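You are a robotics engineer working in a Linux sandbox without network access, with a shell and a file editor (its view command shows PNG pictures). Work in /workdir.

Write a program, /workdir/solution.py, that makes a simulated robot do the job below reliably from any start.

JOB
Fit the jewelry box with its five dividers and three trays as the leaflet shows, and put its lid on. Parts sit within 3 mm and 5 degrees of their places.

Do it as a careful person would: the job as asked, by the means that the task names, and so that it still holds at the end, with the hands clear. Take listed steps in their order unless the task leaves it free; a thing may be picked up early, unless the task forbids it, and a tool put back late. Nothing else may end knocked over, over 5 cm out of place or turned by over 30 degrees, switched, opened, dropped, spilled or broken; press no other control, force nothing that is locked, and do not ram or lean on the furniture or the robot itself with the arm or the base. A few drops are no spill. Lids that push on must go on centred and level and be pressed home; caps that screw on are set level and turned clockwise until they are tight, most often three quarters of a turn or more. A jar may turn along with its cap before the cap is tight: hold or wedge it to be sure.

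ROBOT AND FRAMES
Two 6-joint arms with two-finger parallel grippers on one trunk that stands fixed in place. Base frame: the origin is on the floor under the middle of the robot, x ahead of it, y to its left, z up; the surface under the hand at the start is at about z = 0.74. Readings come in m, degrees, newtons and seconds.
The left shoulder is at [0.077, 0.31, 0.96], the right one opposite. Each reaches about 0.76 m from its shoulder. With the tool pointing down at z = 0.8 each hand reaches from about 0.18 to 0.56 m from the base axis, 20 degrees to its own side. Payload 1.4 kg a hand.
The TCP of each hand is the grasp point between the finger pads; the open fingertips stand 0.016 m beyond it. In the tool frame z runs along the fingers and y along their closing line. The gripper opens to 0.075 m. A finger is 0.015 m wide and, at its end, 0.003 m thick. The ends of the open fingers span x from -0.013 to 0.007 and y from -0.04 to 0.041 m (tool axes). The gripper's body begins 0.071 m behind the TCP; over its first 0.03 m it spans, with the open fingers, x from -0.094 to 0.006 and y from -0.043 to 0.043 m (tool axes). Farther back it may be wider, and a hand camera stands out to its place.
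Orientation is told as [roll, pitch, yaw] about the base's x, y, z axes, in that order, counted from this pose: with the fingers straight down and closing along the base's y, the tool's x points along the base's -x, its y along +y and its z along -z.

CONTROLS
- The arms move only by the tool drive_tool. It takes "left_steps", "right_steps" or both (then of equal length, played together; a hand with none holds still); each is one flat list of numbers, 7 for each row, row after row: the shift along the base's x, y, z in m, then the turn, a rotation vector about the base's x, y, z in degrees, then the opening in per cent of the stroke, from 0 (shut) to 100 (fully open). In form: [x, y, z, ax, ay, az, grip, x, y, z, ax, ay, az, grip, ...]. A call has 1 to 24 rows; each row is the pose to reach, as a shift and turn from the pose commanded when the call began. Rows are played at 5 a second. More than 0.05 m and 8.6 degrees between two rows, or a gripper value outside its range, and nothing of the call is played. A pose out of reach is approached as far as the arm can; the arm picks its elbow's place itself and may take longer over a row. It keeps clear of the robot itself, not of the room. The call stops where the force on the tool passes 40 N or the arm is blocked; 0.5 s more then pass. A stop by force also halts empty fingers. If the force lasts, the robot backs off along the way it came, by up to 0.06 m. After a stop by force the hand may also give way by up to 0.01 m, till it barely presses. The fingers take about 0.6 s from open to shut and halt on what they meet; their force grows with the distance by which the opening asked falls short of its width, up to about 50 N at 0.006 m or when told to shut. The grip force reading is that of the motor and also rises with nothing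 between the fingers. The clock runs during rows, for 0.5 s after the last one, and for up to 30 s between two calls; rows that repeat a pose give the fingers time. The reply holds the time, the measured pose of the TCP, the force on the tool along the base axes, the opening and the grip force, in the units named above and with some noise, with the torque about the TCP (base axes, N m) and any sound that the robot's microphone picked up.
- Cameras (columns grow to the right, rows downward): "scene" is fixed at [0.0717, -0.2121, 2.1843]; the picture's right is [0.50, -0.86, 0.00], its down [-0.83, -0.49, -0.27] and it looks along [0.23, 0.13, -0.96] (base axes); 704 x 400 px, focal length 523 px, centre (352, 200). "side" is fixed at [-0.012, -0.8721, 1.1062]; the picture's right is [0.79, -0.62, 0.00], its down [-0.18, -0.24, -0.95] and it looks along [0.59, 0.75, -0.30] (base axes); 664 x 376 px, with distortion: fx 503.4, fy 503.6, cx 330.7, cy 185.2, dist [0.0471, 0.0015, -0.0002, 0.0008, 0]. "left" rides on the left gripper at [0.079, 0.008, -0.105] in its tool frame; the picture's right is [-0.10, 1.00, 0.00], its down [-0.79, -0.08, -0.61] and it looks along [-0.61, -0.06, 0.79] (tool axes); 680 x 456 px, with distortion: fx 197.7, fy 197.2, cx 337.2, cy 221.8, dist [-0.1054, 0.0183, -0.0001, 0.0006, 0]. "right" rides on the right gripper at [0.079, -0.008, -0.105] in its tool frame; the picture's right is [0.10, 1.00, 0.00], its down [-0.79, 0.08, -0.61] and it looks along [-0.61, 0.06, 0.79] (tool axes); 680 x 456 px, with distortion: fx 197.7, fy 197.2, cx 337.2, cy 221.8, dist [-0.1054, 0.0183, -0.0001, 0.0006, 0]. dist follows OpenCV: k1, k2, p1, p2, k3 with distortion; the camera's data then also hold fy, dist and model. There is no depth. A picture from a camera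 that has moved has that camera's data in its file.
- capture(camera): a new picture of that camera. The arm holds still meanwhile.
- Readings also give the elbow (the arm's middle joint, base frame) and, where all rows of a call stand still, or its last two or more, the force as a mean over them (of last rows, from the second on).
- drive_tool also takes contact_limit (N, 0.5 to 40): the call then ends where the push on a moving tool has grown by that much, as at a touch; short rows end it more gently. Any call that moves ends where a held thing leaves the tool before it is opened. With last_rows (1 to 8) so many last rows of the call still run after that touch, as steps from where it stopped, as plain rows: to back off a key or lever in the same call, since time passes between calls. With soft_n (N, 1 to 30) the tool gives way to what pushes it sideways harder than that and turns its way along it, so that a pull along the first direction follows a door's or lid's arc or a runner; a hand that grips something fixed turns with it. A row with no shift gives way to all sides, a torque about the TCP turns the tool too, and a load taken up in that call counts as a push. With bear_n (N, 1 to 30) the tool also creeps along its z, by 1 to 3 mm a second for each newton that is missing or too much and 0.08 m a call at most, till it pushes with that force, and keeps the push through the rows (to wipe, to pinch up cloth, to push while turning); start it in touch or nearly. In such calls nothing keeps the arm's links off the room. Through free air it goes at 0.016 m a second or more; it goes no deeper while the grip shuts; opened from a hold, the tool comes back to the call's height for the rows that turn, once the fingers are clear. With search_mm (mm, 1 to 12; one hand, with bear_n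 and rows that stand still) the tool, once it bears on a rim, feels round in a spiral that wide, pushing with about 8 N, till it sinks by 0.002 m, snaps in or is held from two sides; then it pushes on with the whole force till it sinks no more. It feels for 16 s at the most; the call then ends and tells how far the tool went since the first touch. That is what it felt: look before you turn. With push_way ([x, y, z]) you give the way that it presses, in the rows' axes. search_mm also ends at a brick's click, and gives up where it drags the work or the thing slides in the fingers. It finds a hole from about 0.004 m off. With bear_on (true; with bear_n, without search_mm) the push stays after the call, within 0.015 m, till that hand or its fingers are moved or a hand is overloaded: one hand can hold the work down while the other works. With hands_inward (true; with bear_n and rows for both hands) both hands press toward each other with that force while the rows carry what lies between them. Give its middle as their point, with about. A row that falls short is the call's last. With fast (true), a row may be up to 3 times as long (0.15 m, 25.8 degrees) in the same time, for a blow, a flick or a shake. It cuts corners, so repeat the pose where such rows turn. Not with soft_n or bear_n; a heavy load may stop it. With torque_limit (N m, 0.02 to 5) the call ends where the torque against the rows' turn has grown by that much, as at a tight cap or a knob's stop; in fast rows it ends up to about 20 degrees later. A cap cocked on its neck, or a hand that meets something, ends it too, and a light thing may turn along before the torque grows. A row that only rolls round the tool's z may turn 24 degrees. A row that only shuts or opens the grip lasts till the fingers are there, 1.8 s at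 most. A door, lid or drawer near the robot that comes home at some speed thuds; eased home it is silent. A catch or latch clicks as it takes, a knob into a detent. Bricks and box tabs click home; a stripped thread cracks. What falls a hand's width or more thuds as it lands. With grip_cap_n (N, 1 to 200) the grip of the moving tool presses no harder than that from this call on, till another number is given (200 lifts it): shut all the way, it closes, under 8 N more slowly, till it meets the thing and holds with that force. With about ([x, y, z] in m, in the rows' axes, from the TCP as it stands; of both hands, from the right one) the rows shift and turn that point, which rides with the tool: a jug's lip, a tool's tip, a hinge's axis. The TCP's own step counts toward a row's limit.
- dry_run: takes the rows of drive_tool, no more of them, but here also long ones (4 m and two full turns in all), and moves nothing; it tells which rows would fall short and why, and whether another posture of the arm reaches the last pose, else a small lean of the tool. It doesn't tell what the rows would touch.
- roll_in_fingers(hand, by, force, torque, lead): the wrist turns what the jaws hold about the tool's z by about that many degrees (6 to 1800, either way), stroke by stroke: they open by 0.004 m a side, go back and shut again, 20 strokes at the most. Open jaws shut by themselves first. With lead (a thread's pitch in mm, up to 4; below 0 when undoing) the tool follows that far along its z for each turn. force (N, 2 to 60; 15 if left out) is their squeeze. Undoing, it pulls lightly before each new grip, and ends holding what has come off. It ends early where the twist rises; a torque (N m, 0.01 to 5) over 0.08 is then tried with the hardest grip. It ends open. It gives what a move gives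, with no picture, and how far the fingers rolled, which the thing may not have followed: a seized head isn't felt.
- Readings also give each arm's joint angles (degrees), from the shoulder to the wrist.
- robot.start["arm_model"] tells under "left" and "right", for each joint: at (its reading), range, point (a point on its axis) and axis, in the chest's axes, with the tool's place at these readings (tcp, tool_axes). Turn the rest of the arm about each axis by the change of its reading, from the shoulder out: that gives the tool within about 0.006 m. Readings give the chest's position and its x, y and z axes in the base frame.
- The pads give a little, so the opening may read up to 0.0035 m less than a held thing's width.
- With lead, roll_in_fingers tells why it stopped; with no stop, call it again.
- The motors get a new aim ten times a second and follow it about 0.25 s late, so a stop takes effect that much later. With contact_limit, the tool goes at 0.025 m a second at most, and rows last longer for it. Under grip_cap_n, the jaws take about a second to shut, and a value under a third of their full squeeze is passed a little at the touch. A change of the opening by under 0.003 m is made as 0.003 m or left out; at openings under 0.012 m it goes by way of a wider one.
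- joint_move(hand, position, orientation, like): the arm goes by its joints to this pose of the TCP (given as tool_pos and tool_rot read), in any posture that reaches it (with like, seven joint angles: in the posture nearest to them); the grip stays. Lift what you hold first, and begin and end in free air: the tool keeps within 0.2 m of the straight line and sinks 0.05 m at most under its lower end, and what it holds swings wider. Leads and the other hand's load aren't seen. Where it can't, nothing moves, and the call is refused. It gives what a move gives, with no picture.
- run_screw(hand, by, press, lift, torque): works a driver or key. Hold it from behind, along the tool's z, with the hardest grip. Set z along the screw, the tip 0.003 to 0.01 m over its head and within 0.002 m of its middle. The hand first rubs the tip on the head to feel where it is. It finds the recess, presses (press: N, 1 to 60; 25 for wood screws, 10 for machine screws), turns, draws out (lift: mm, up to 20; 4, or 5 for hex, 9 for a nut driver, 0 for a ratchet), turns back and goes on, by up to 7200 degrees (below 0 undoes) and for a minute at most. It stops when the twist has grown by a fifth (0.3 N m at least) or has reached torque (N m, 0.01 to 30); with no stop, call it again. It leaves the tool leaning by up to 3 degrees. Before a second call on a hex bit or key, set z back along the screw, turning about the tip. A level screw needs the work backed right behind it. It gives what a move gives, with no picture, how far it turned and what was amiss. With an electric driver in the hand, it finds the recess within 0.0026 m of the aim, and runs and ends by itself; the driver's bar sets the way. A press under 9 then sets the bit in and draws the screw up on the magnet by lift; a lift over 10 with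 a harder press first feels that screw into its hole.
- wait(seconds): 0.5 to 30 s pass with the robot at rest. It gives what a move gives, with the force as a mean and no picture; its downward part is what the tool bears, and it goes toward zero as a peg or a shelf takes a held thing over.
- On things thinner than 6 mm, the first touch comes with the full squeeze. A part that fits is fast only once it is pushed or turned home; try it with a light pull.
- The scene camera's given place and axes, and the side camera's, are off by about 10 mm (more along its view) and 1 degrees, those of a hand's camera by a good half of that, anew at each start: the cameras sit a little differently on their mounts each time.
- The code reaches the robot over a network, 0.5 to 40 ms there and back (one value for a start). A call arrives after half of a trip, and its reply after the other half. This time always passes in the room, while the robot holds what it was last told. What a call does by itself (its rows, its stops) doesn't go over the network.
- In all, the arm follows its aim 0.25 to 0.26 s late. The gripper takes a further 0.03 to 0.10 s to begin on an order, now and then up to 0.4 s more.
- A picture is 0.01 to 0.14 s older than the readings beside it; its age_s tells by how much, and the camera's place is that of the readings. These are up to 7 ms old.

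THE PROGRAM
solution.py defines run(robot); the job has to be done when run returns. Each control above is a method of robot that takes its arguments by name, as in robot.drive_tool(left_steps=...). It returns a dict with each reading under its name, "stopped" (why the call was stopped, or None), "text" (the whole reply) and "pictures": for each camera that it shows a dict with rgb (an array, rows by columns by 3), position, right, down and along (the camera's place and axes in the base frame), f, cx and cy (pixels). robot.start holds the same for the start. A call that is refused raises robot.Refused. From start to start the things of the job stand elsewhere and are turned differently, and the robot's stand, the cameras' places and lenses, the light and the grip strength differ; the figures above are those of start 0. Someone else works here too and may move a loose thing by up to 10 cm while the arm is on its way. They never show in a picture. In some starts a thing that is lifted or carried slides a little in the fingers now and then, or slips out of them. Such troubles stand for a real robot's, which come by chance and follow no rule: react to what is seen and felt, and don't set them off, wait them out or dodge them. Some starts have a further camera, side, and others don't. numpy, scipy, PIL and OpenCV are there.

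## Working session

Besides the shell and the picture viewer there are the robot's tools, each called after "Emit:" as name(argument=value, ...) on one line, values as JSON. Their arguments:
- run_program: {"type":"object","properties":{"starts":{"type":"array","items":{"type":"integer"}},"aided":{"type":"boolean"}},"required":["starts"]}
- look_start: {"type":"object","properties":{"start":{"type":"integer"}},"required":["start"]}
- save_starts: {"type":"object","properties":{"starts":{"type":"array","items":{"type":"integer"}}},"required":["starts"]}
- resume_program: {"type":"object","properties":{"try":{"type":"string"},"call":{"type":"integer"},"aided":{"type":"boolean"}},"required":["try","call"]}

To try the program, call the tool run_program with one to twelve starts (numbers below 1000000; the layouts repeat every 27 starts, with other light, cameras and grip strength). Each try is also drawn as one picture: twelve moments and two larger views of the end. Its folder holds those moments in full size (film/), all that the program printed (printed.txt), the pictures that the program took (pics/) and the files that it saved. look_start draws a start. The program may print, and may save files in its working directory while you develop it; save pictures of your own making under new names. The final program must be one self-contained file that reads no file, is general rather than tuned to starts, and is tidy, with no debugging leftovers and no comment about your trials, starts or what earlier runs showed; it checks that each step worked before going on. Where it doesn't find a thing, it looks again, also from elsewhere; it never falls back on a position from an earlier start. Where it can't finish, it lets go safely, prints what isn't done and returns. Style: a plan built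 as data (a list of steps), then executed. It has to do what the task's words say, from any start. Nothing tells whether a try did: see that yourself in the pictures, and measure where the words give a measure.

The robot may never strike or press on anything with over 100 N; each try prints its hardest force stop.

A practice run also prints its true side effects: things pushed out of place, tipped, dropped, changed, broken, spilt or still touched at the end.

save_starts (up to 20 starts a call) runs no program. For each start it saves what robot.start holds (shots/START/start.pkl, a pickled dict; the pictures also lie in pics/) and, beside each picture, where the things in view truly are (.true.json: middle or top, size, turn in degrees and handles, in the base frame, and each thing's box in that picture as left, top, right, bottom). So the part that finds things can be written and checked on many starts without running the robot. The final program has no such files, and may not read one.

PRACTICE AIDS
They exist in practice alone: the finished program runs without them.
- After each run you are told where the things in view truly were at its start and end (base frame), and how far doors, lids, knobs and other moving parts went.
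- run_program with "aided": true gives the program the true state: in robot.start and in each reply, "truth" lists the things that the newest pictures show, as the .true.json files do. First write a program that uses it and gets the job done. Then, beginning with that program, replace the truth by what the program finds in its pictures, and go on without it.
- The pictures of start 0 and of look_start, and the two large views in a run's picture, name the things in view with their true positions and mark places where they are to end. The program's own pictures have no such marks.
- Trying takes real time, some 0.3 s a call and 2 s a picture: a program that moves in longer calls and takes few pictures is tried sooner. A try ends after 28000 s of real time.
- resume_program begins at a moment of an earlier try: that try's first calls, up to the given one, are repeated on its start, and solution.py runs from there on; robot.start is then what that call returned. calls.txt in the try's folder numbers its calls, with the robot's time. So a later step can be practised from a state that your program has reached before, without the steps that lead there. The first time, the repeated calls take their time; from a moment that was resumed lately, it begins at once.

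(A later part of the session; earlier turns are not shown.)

View /workdir/tmp/v.png

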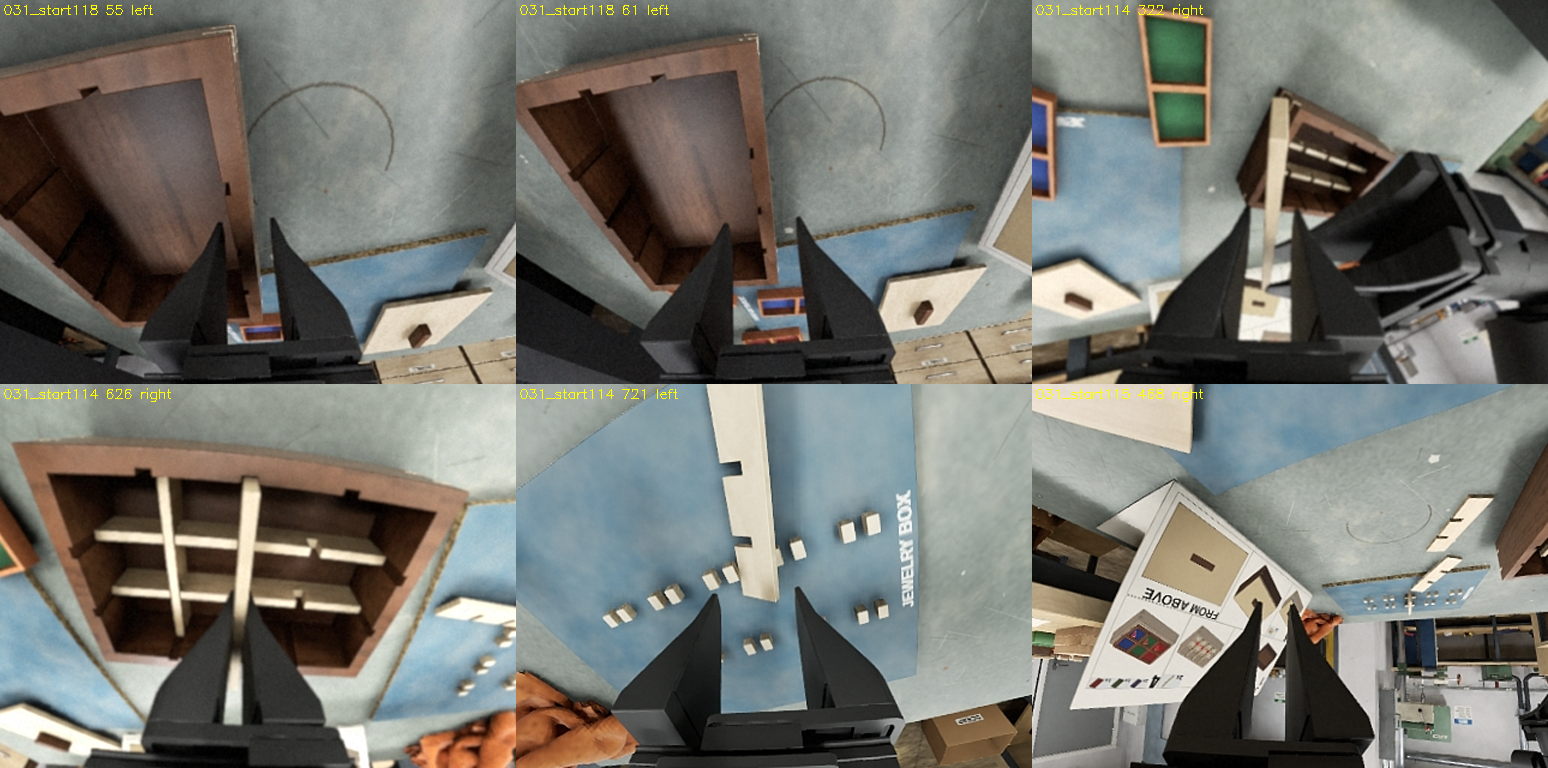

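```bash
cd /workdir; ls; wc -l src/*.py
```

```text
build.py
pics
runs
shots
solution.py
src
start0
tmp
   141 src/a_geometry.py
   153 src/b_shapes.py
   287 src/c_vision.py
   106 src/d_spot.py
   160 src/e_arm.py
   111 src/f_things.py
   420 src/g_cell.py
   519 src/h_work.py
   133 src/z_dev.py
  2030 total
```

```bash
cd /workdir; cat src/a_geometry.py src/b_shapes.py
```

```text
"""Fit a jewelry box with its dividers and trays and put its lid on.

The scene camera finds the things roughly. Their edges in the hand cameras then
give their poses, which one Kalman filter keeps together with the errors of both
hands. Lengths are in metres, except in the tables of shapes and grips (mm).
"""
import functools
import itertools
from dataclasses import dataclass, replace

import cv2
import numpy as np
from scipy.spatial.transform import Rotation

MM, DEG = 1e-3, np.pi / 180
TABLE = 0.74
SIDE = {"left": 1, "right": -1}
UP = np.array([0, 0, 1.0])
DIVIDERS, TRAYS, BOARDS = ("long", "short"), ("red", "green", "blue"), ("rack", "board")


# ---------------------------------------------------------------- geometry

def rot(vector):
    return Rotation.from_rotvec(vector).as_matrix()


def pose(p=(0, 0, 0), R=np.eye(3)):
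    T = np.eye(4)
    T[:3, :3], T[:3, 3] = R, p
    return T


def shift(x=0.0, y=0.0, z=0.0):
    return pose((x, y, z))


def turn(axis, degrees):
    i, j = {"x": (1, 2), "y": (2, 0), "z": (0, 1)}[axis]
    T = np.eye(4)
    T[i, i] = T[j, j] = np.cos(degrees * DEG)
    T[j, i] = np.sin(degrees * DEG)
    T[i, j] = -T[j, i]
    return T


def flat(x, y, z, yaw):
    return shift(x, y, z) @ turn("z", yaw)


def yaw_of(T):
    return np.arctan2(T[1, 0], T[0, 0]) / DEG


def roll_of(T):
    return np.arctan2(T[2, 1], T[2, 2]) / DEG


def inv(T):
    return pose(-T[:3, :3].T @ T[:3, 3], T[:3, :3].T)


def apply(T, points):
    return points @ T[:3, :3].T + T[:3, 3]


def as_pose(step):
    return pose(step[:3], rot(step[3:]))


def as_step(T):
    return np.r_[T[:3, 3], Rotation.from_matrix(T[:3, :3]).as_rotvec()]


def between(A, B):
    """Shift and rotation vector from pose A to pose B, in the axes that both are given in."""
    return as_step(pose(B[:3, 3] - A[:3, 3], B[:3, :3] @ A[:3, :3].T))


def moved(T, step):
    return pose(T[:3, 3] + step[:3], rot(step[3:]) @ T[:3, :3])


def carry_over(X):
    """The matrix that turns a small step about the axes of the pose X into one about the axes that X is given in."""
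    R = X[:3, :3]
    return np.block([[R, np.cross(X[:3, 3], R.T).T], [0 * R, R]])


def spread(*values):
    """Standard deviations of a pose from three values in mm and three in degrees."""
    return np.array(values) * np.repeat([MM, DEG], 3)


def unit(vectors):
    return vectors / (np.linalg.norm(vectors, axis=-1, keepdims=True) + 1e-12)


DOWN = turn("y", 180)


# ---------------------------------------------------------------- kinematics

UPPER_ARM, FOREARM, WRIST = 0.264, np.array([-0.06, 0, 0.245]), 0.074
TOOL = np.array([0.044, 0, 0.1663])
JOINT_RANGE = np.array([[-145, -85, 5, -85, 5, -115], [170, 115, 172, 85, 175, 115]])


def joints_for(hand, T):
    """Joint angles for a tool pose, and the margin (degrees) to the nearest limit of reach."""
    side = SIDE[hand]
    wrist = T[:3, 3] - T[:3, :3] @ TOOL - [0.06, 0.3 * side, 0.96]
    azimuth = np.arctan2(wrist[1], wrist[0])
    R = turn("z", -azimuth / DEG)[:3, :3] @ T[:3, :3]
    pitch = np.arctan2(R[0, 2], R[2, 2]) % (2 * np.pi)
    out = np.hypot(*wrist[:2]) - 0.02 - WRIST * np.sin(pitch)
    up = wrist[2] - WRIST * np.cos(pitch)
    fore = np.linalg.norm(FOREARM)
    cosine = (out ** 2 + up ** 2 - UPPER_ARM ** 2 - fore ** 2) / (2 * UPPER_ARM * fore)
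    bend = np.arccos(np.clip(cosine, -1, 1))
    shoulder = np.arctan2(out, up) - np.arctan2(fore * np.sin(bend), UPPER_ARM + fore * np.cos(bend))
    elbow = bend + np.arctan2(-FOREARM[0], FOREARM[2])
    q = np.array([-side * azimuth, shoulder, elbow, pitch - shoulder - elbow,
                  np.pi / 2 + side * np.arcsin(np.clip(R[1, 2], -1, 1)),
                  -side * np.arctan2(R[1, 0], R[1, 1])]) / DEG
    return q, min((q - JOINT_RANGE[0]).min(), (JOINT_RANGE[1] - q).min(), (0.985 - cosine) * 120)


def tool_at(hand, q):
    side = SIDE[hand]
    T = shift(0.06, 0.3 * side, 0.96) @ turn("z", -side * q[0]) @ shift(x=0.02)
    T = T @ turn("y", q[1]) @ shift(z=UPPER_ARM) @ turn("y", q[2]) @ pose(FOREARM)
    T = T @ turn("y", q[3]) @ shift(z=WRIST)
    return T @ turn("x", -side * (q[4] - 90)) @ turn("z", -side * q[5]) @ pose(TOOL)


def within_limits(hand, T):
    """The pose T, or one near it that keeps all joints inside their ranges."""
    return tool_at(hand, joints_for(hand, T)[0].clip(JOINT_RANGE[0] + 0.5, JOINT_RANGE[1] - 0.5))


# ---------------------------------------------------------------- shapes

# Colour of upward and of upright faces against the table: lightness, warmth, greenness (logarithms).
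PAINTS = {
    "table": ((0, 0, 0), (0, 0, 0)),
    "board": ((-0.25, -0.55, 0), (-1.0, -0.4, 0)),
    "walnut": ((-1.0, 1.1, -0.25), (-2.2, 1.2, -0.3)),
    "bottom": ((-1.9, 1.1, -0.25), (-2.2, 1.2, -0.3)),
    "maple": ((0.95, 0.3, -0.05), (-0.2, 0.5, -0.05)),
    "cherry": ((0.0, 1.7, -0.2), (-1.3, 1.9, -0.3)),
    "red": ((-1.5, 2.0, -1.2), (-1.3, 1.9, -0.3)),
    "green": ((-1.3, -0.35, 0.8), (-1.3, 1.9, -0.3)),
    "blue": ((-1.2, -1.9, -0.5), (-1.3, 1.9, -0.3)),
    "robot": ((-2.5, 0, 0), (-2.5, 0, 0)),
}
PAINT = {name: index for index, name in enumerate(PAINTS)}
COLOURS = np.array(list(PAINTS.values()), float)


class Shape:
    """A union of blocks, each given as (x range, y range, z range, paint)."""

    def __init__(self, blocks):
        corners = np.sort([block[:3] for block in blocks], axis=2) * MM
        self.lo, self.hi = corners[..., 0], corners[..., 1]
        self.paint = np.array([PAINT[block[3]] for block in blocks])
        self.bounds = np.array([self.lo.min(0), self.hi.max(0)])
        self.corners = np.array(list(itertools.product(*self.bounds.T)))

    def depth(self, points):
        """How deep each point lies in each block (negative outside)."""
        return np.minimum(points[..., None, :] - self.lo, self.hi - points[..., None, :]).min(-1)

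    def outline(self, step):
        """Points on the blocks' edges and the axis along which each edge runs."""
        found = []
        for lo, hi in zip(self.lo, self.hi):
            for axis in range(3):
                count = max(1, round((hi[axis] - lo[axis]) / step))
                ranges = list(zip(lo, hi))
                ranges[axis] = lo[axis] + (np.arange(count) + 0.5) / count * (hi[axis] - lo[axis])
                found += [(*point, axis) for point in itertools.product(*ranges)]
        found = np.array(found)
        return found[:, :3], found[:, 3].astype(int)

    def with_edges(self, step, radii=0):
        """Keep samples of the edges that can show, where the surface bends; a radius rounds a block's outer ones."""
        points, axes = self.outline(step * MM)
        u, v = np.eye(3)[(axes + 1) % 3], np.eye(3)[(axes + 2) % 3]
        quarters = np.array([a * u + b * v for a in (-1, 1) for b in (-1, 1)])
        filled = (self.depth(points + 1e-5 * quarters) > 0).any(-1)
        outward = -(quarters * filled[..., None]).sum(0) * (filled.sum(0) == 1)[:, None]
        bends = filled.sum(0) % 2 == 1
        self.points, self.along, self.outward = points[bends], np.eye(3)[axes[bends]], outward[bends]
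        self.radii = np.broadcast_to(radii, len(self.lo))[self.depth(self.points).argmax(1)] * MM
        return self

    def rounded(self, which, across):
        """Where edge samples seem to lie for an eye that sees them with the given ways across."""
        parts = self.outward[which] * across
        total, contour = parts.sum(1), abs(parts.sum(1)) > abs(parts).max(1)
        inset = self.radii[which] * np.where(contour, total - np.sign(total), 0.3 * total)
        return self.points[which] - inset[:, None] * across

    def cast(self, T, eye, rays):
        """Range, paint and uprightness of the face that each ray meets first."""
        origin, way = apply(inv(T), eye), (rays @ T[:3, :3])[:, None] + 1e-12
        a, b = (self.lo - origin) / way, (self.hi - origin) / way
        entry = np.minimum(a, b)
        near, far = entry.max(2), np.maximum(a, b).min(2)
        near = np.where((near < far) & (near > 0), near, np.inf)
        each, block = np.arange(len(rays)), near.argmin(1)
        return near[each, block], self.paint[block], abs(T[2, entry[each, block].argmax(1)]) < 0.7


def both(half):
    return -half, half


def spans(half, gaps, width):
    """The stretches from -half to half that the gaps leave."""
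    ends = [-half] + [gap + side * width / 2 for gap in gaps for side in (-1, 1)] + [half]
    return list(zip(ends[::2], ends[1::2]))


SHORT_GROOVES, LONG_GROOVES = (-45, 0, 45), (-20.5, 20.5)
BOX_FLOOR, BOX_RIM, DIVIDER_HEIGHT, TRAY_HEIGHT = 8, 62, 27.6, 18
SLOT = 7.1


def box_shape():
    wall = (BOX_FLOOR, BOX_RIM)
    blocks = [(both(100), both(70), (0, BOX_FLOOR), "bottom")]
    for s in (-1, 1):
        blocks += [((92.1 * s, 100 * s), both(70), wall, "walnut"), (both(92.1), (62.1 * s, 70 * s), wall, "walnut")]
        blocks += [(x, (59.1 * s, 62.1 * s), wall, "walnut") for x in spans(89.1, SHORT_GROOVES, SLOT)]
        blocks += [((89.1 * s, 92.1 * s), y, wall, "walnut") for y in spans(62.1, LONG_GROOVES, SLOT)]
    return Shape(blocks).with_edges(3, 0.4)


def divider_shape(length, slots, back, teeth):
    blocks = [(both(length / 2), both(3), back, "maple")]
    return Shape(blocks + [(x, both(3), teeth, "maple") for x in spans(length / 2, slots, SLOT)]).with_edges(2, 0.4)


def tray_shape(lining):
    wall = (3.3, TRAY_HEIGHT)
    blocks = [(both(29), both(58), (0, 3.3), lining), (both(25), both(3), wall, "cherry")]
    for s in (-1, 1):
        blocks += [((25 * s, 29 * s), both(58), wall, "cherry"), (both(25), (54 * s, 58 * s), wall, "cherry")]
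    return Shape(blocks).with_edges(2, 0.6)


def lid_shape():
    return Shape([(both(88), both(58), (0, 5), "maple"), (both(100), both(70), (5, 12.8), "maple"),
                  (both(30), both(7), (12.9, 34), "walnut")]).with_edges(3, (0, 1, 4.6))


BOARD = both(140), both(160), (0, 9), "board"
RACK_SLOTS = {"short": (-120, -72, -24), "long": (24, 72)}


def rack_shape():
    posts = [((x - 5.7, x + 5.7), (y + 4.3 * s, y + 11.6 * s), (9, 18.5), "maple")
             for x in both(34.5) for slots in RACK_SLOTS.values() for y in slots for s in (-1, 1)]
    return Shape([BOARD] + posts).with_edges(5, 0.4)


def gripper_shape(width, with_camera=True):
    """A close hull of the fingers, the gripper's body and its camera, in the tool frame."""
    blocks = [((-95, 8), both(47), (-101, -59), "robot"), ((-80, -8), both(40), (-280, -101), "robot")]
    blocks += [((-8, 102), both(24), (-150, -92), "robot")] * with_camera
    for s in (-1, 1):
        inner = s * width / MM / 2
        for back, thick, z in ((-9, 3.5, (10, 16.5)), (-18, 5.3, (0, 10)), (-30, 7.7, (-13, 0)),
                               (-46, 16, (-33, -13)), (-65, 26, (-59, -33))):
            blocks.append(((back, 6), (inner, inner + s * thick), z, "robot"))
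    return Shape(blocks)


@functools.cache
def gripper_points(width):
    return gripper_shape(width).outline(12 * MM)[0]


# A finger's outline as its camera sees it: corners (y from the pad's face) and the way out of the finger.
FINGER_OUTLINE = (
    ([(5.3, 2.2, 15.9), (5.6, 3.3, 11.3), (5.8, 7.5, -13), (6, 15.8, -33), (5.8, 24.3, -53)], (0, 1, 0)),
    ([(0, 0.2, 14.4), (-6.2, 0.2, 13.7), (-18, 0.2, 0.3), (-32, 1.1, -15.6), (-43, 1.5, -30)], (-1, 0, 1)),
    ([(4.5, 0.2, 15.8), (4.5, 1.2, 15.6)], (0.3, 0, 1)),
)
```

```bash
cd /workdir; cat src/c_vision.py
```

```text
# ---------------------------------------------------------------- what is known

class Frame:
    """A pose, given in that of a parent frame or in the base frame."""

    def __init__(self, local=np.eye(4), parent=None):
        self.local, self.parent = local, parent

    @property
    def T(self):
        return self.parent.T @ self.local if self.parent else self.local

    def chain(self):
        return [self] + (self.parent.chain() if self.parent else [])


class Belief:
    """The joint uncertainty of frames, each about its own axes."""

    def __init__(self):
        self.slots, self.P = {}, np.zeros((0, 0))

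    def reset(self, frame, sigma):
        if frame not in self.slots:
            self.slots[frame] = slice(len(self.P), len(self.P) + 6)
            self.P = np.pad(self.P, (0, 6))
        self.P[self.slots[frame]] = self.P[:, self.slots[frame]] = 0
        self.loosen(frame, sigma)

    def put(self, frame, T, parent, sigma):
        frame.local, frame.parent = inv(parent.T) @ T if parent else T, parent
        self.reset(frame, sigma)

    def loosen(self, frame, sigma, about=None):
        """Add doubt about the frame's own axes, or about those of another pose."""
        root = np.diag(sigma) if about is None else carry_over(inv(frame.T) @ about) * sigma
        self.P[self.slots[frame], self.slots[frame]] += root @ root.T

    def lever(self, frame, seen_from):
        """How the errors of all frames move one frame as seen from another."""
        A = np.zeros((6, len(self.P)))
        for sign, chain in ((1, frame.chain()), (-1, seen_from.chain())):
            for link in filter(self.slots.get, chain):
                A[:, self.slots[link]] += sign * carry_over(inv(frame.T) @ link.T)
        return A

    def doubt(self, frame, seen_from):
        A = self.lever(frame, seen_from)
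        return A @ self.P @ A.T + np.diag(spread(0.2, 0.2, 0.2, 0.15, 0.15, 0.15) ** 2)

    def learn(self, frame, seen_from, seen, information):
        """Take in the best estimate of one frame's pose in another, and the information behind it."""
        A, S = self.lever(frame, seen_from), self.doubt(frame, seen_from)
        own, before = A @ self.P @ A.T + 1e-12 * np.eye(6), inv(seen_from.T) @ frame.T
        goal = before @ as_pose(own @ np.linalg.solve(S, as_step(inv(before) @ seen)))
        for _ in range(3):
            rest = as_step(inv(frame.T) @ seen_from.T @ goal)
            change = self.P @ A.T @ np.linalg.solve(own, rest)
            for link, slot in self.slots.items():
                link.local = link.local @ as_pose(change[slot])
        self.P -= self.P @ A.T @ np.linalg.solve(information @ S + np.eye(6), information) @ A @ self.P
        self.P = (self.P + self.P.T) / 2


# ---------------------------------------------------------------- pictures

FEATURES = np.array([[1 / 3, 1 / 3, 1 / 3], [1, 0, -1], [-0.5, 1, -0.5]], np.float32)
FEATURE_WEIGHTS = np.array([1, 1.3, 1.3], np.float32)
DARK = 0.004
HIGHLIGHTS = 0.35   # how much the cameras compress bright tones
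RANDOM = np.random.default_rng(0)


def sample(image, pixels, mode=cv2.INTER_LINEAR):
    pixels = np.ascontiguousarray(pixels, np.float32)
    return cv2.remap(image, pixels, None, mode, borderMode=cv2.BORDER_REPLICATE)


class View:
    """A picture with its lens, the frame of its camera and the pixels that no gripper covers."""

    def __init__(self, picture, camera):
        self.camera, self.height, self.width = camera, *picture["rgb"].shape[:2]
        self.intruders = []     # (shape, frame) of the other hand
        self.focal = np.array([picture["f"], picture.get("fy", picture["f"])])
        self.centre = np.array([picture["cx"], picture["cy"]]) - 0.5
        self.dist = picture.get("dist", np.zeros(5))
        light = (picture["rgb"].astype(np.float32) / 255) ** 2.2
        self.features = np.log(cv2.GaussianBlur(light, (0, 0), 0.6) + DARK) @ FEATURES.T
        self.light = cv2.GaussianBlur(light / (1 - HIGHLIGHTS * light), (0, 0), 0.6)
        self.free = np.zeros((self.height, self.width), np.uint8)
        self.free[4:-4, 4:-4] = 1
        smooth = cv2.GaussianBlur(self.features * FEATURE_WEIGHTS, (0, 0), 1.0)
        slopes = np.dstack([cv2.Sobel(smooth, cv2.CV_32F, *d) / 8 for d in ((1, 0), (0, 1))])
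        self.slopes = slopes / (np.linalg.norm(slopes, axis=2, keepdims=True) + 0.08)

    def pixels(self, points):
        """Where points of the camera's frame show."""
        depth = np.maximum(points[..., 2], 1e-3)
        x, y = points[..., 0] / depth, points[..., 1] / depth
        k1, k2, p1, p2, k3 = self.dist
        r = np.minimum(x * x + y * y, 9)
        gain = 1 + r * (k1 + r * (k2 + r * k3))
        bent = [x * gain + 2 * p1 * x * y + p2 * (r + 2 * x * x), y * gain + p1 * (r + 2 * y * y) + 2 * p2 * x * y]
        return np.stack(bent, -1) * self.focal + self.centre

    def shows(self, pixels):
        column, row = np.moveaxis(np.clip(np.rint(pixels), 0, [self.width - 1, self.height - 1]).astype(int), -1, 0)
        return self.free[row, column] > 0

    def cover(self, shape, M):
        """Mark the pixels behind a shape whose pose in the camera's frame is M."""
        mask = np.zeros_like(self.free)
        for lo, hi in zip(shape.lo, shape.hi):
            points = apply(M, np.array(list(itertools.product(*np.linspace(lo, hi, 4).T))))
            pixels = self.pixels(points[points[:, 2] > 0.01])
            if len(pixels) > 2:
                cv2.fillConvexPoly(mask, cv2.convexHull(np.rint(pixels).astype(np.int32)), 1)
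        self.free[cv2.dilate(mask, np.ones((5, 5))) > 0] = 0

    def motion(self, M, points):
        """The pixels of a body's points, and how they move with the six freedoms of its pose M."""
        pixels = self.pixels(apply(M, points))
        slide = np.stack([self.pixels(apply(M, points + 1e-5 * axis)) - pixels for axis in np.eye(3)], -1) / 1e-5
        return pixels, np.concatenate([slide, np.cross(points[:, None], slide)], -1)


@dataclass
class Edges:
    """Edge samples of a body, with the step of colour that is expected along each one's way across."""
    points: np.ndarray
    along: np.ndarray
    across: np.ndarray
    contrast: np.ndarray
    plainness: np.ndarray   # how surely each one shows; faint ones vanish in shadows

    def pick(self, which):
        return Edges(*(part[which] for part in vars(self).values()))

    def project(self, view, M):
        pixels, motion = view.motion(M, self.points)
        along, across = (np.einsum("nij,nj->ni", motion[..., :3], way) for way in (self.along, self.across))
        normals = unit(along[:, ::-1] * [-1, 1])
        return pixels, normals * np.sign((normals * across).sum(1))[:, None], motion


def visible_edges(view, camera, shape, T, bodies):
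    """The edges of a shape that stand clear in a view of the bodies, a list of (shape, pose), from a camera pose."""
    eye, points = camera[:3, 3], apply(T, shape.points)
    sight = unit(points - eye)
    keep = view.shows(view.pixels(apply(inv(camera), points))) & (sight @ camera[:3, 2] > 0.35)
    keep &= abs((sight * (shape.along @ T[:3, :3].T)).sum(1)) < 0.96
    keep = np.flatnonzero(keep)
    sight, distance = sight[keep], np.linalg.norm(points[keep] - eye, axis=1)
    across = unit(np.cross(sight, shape.along[keep] @ T[:3, :3].T))
    rays = (sight + np.multiply.outer([-2.2, -0.02, 0.02, 2.2], across) / view.focal[0]).reshape(-1, 3)
    reach = np.where(rays[:, 2] < -1e-3, (TABLE - 1e-3 - eye[2]) / np.minimum(rays[:, 2], -1e-3), np.inf)
    paint, upright = np.zeros((2, len(rays)), int)
    for body, pose_of_body in bodies:
        hit = body.cast(pose_of_body, eye, rays)
        nearer = hit[0] < reach
        reach[nearer], paint[nearer], upright[nearer] = (part[nearer] for part in hit)
    reach, paint, colour = reach.reshape(4, -1), paint.reshape(4, -1), COLOURS[paint, upright].reshape(4, -1, 3)
    contrast = (colour[2] - colour[1]) * FEATURE_WEIGHTS
    clear = (abs(reach[1:3].min(0) - distance) < 1.5 * MM) & (paint != PAINT["robot"]).all(0)
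    clear &= np.linalg.norm(contrast, axis=1) > 0.5
    clear &= np.linalg.norm(colour[[0, 3]] - colour[[1, 2]], axis=2).max(0) < 0.5
    overhead = points[keep] + np.multiply.outer([0.008, 0.02, 0.032], UP)[:, None]
    for body, pose_of_body in bodies:
        if body is not shape:   # a crease shows by the light from above, so not under a roof
            clear &= (paint[1] != paint[2]) | (body.depth(apply(inv(pose_of_body), overhead)).max((0, 2)) < -2 * MM)
    across = across @ T[:3, :3]
    plainness = np.minimum((contrast ** 2).sum(1) / 4, 1)
    return Edges(shape.rounded(keep, across), shape.along[keep], across, unit(contrast), plainness).pick(clear)


def guesses(view, edges, M, doubt, count=4):
    """A few unlike poses around M at which the picture's slopes agree with the edges."""
    edges = edges.pick(RANDOM.permutation(len(edges.points))[:130])
    pixels, normals, motion = edges.project(view, M)
    pattern = (normals[:, :, None] * edges.contrast[:, None]).reshape(-1, 6).astype(np.float32)
    root = np.linalg.cholesky(doubt)
    motion = motion.reshape(-1, 6) @ root
    sizes, ways = np.linalg.svd(motion / len(pixels) ** 0.5, full_matrices=False)[1:]
    slopes = (view.slopes * view.free[..., None]).reshape(-1, 6)
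    trials = RANDOM.normal(0, 1.3, (int(np.clip(60 * np.prod(np.maximum(sizes / 1.3, 1)), 200, 12000)), 6))
    for blur in (2.5, 1.5, 0.8, 0):
        spots = np.rint(pixels + (trials @ ways @ motion.T).reshape(len(trials), -1, 2)).astype(int)
        index = spots[..., 1].clip(0, view.height - 1) * view.width + spots[..., 0].clip(0, view.width - 1)
        scores = np.einsum("tnc,nc->t", slopes[index], pattern) / len(pixels) - 0.004 * (trials ** 2).sum(1)
        best, trials = [], trials[np.argsort(-scores)]
        while len(trials) and len(best) < (24 if blur else count):
            best.append(trials[0])
            trials = trials[np.linalg.norm((trials - trials[0]) * sizes, axis=1) > 2.5]
        noise = RANDOM.normal(0, 1, (60, len(best), 6)) * np.minimum(0.6 * blur / (sizes + 1e-9), 0.7)
        trials = np.concatenate([best, (best + noise).reshape(-1, 6)])
    return [M @ as_pose(root @ ways.T @ trial) for trial in best]


def edge_offsets(view, edges, pixels, normals, reach):
    """For each sample the distance along its normal to the likeliest edge, and a weight for it."""
    steps = np.arange(-reach - 1, reach + 1.1, 0.5)
    line = pixels[:, None] + steps[:, None] * normals[:, None]
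    aside = (normals[:, ::-1] * [-0.8, 0.8])[:, None]
    light = sum(sample(view.light, line + k * aside, cv2.INTER_CUBIC) for k in (-1, 0, 1)).clip(0) / 3 + DARK
    mix = ((edges.contrast * FEATURE_WEIGHTS) @ FEATURES)[:, None]
    strength = ((np.log(light[:, 2:]) - np.log(light[:, :-2])) * mix).sum(2)[:, 1:-1]
    light = light ** 0.78    # a blurred step is most nearly even in this measure
    slope = ((light[:, 2:] - light[:, :-2]) / light.mean(1, keepdims=True) * mix).sum(2)
    before, here, after, steps = slope[:, :-2], slope[:, 1:-1], slope[:, 2:], steps[2:-2]
    peaks = (here >= before) & (here > after) & (strength > 0.06)
    score = peaks * np.sqrt(abs(strength)) * np.exp(-0.5 * (steps / (0.6 * reach)) ** 2)
    at = np.arange(len(pixels)), score.argmax(1)
    bend = np.minimum(before[at] - 2 * here[at] + after[at], -1e-9)
    offsets = steps[at[1]] + np.clip(0.25 * (before[at] - after[at]) / bend, -0.5, 0.5)
    return offsets, peaks[at] * np.minimum(strength[at] / 0.25, 1) * view.shows(pixels)


def adjust(M, expected, doubt, rows, misses, weights):
    """One step of least squares on a pose; gives the pose and the information in the measurements."""
    information, prior = rows.T @ (rows * weights[:, None]), np.linalg.inv(doubt)
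    pull = rows.T @ (weights * misses) - prior @ as_step(inv(expected) @ M)
    return M @ as_pose(np.linalg.solve(information + prior, pull)), information


@dataclass
class Fit:
    M: np.ndarray
    information: np.ndarray
    agreement: float
    surprise: float
    extent: int   # how many edge samples it rests on

    def merit(self):
        return self.agreement - 0.004 * self.surprise

    def evidence(self):
        """How much it speaks for its pose, against one that shows other edges."""
        return self.extent * (self.merit() - 0.67)


def refine(view, edges, M, expected, doubt):
    for reach in (3.5, 3, 2.5, 2, 2, 1.5, 1.5):
        pixels, normals, motion = edges.project(view, M)
        offsets, weights = edge_offsets(view, edges, pixels, normals, reach)
        rows = np.einsum("ni,nij->nj", normals, motion)
        weights = weights / (1 + (offsets / (0.33 * reach)) ** 2) / max(1, len(offsets) / 100)
        M, information = adjust(M, expected, doubt, rows, offsets, weights)
    away = as_step(inv(expected) @ M)
    found = (weights > 0) & (abs(offsets) < 0.8)
    # Glare can make dark wood lighter than its background; its hue stays.
    offsets, weights = edge_offsets(view, replace(edges, contrast=edges.contrast * [-1, 1, 1]), pixels, normals, 1.5)
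    found |= (weights > 0.7) & (abs(offsets) < 0.8) & (abs(edges.contrast[:, 0]) < 0.7)
    shown = max(edges.plainness @ view.shows(pixels), 0.7 * edges.plainness.sum())
    return Fit(M, information, edges.plainness @ found / shown, away @ np.linalg.solve(doubt, away), len(found))


def fit_edges(view, edges, expected, doubt, around=None):
    """The best fit of edges to a view, sought in the whole range of doubt or closer around a pose."""
    starts = guesses(view, edges, expected, doubt) if around is None else [around] + guesses(view, edges, around, doubt / 9)
    return max((refine(view, edges, M, expected, doubt) for M in starts), key=Fit.merit)


def finger_edges(width):
    points, along, across = [], [], []
    for (corners, outward), side in itertools.product(FINGER_OUTLINE, (-1, 1)):
        corners = (np.array(corners) * MM + [0, width / 2, 0]) * [1, side, 1]
        for a, b in zip(corners, corners[1:]):
            count = max(1, int(np.linalg.norm(b - a) / (2.5 * MM)))
            points += [a + (b - a) * (k + 0.5) / count for k in range(count)]
            along += [unit(b - a)] * count
            across += [np.multiply(outward, [1, side, 1])] * count
    return Edges(*map(np.array, (points, along, across, [(1.0, 0, 0)] * len(points))), np.ones(len(points)))


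def camera_pose(picture):
    axes = np.array([picture["right"], picture["down"], picture["along"]], float).T
    return pose(picture["position"], Rotation.from_matrix(axes).as_matrix())


def camera_mount(picture, told, width):
    """The told pose of a hand's camera in its tool frame, corrected by where the open fingers show."""
    root = carry_over(told) * spread(5, 5, 5, 0.2, 0.2, 0.2)
    fit = fit_edges(View(picture, None), finger_edges(width), inv(told), root @ root.T)
    return inv(fit.M), fit.agreement
```

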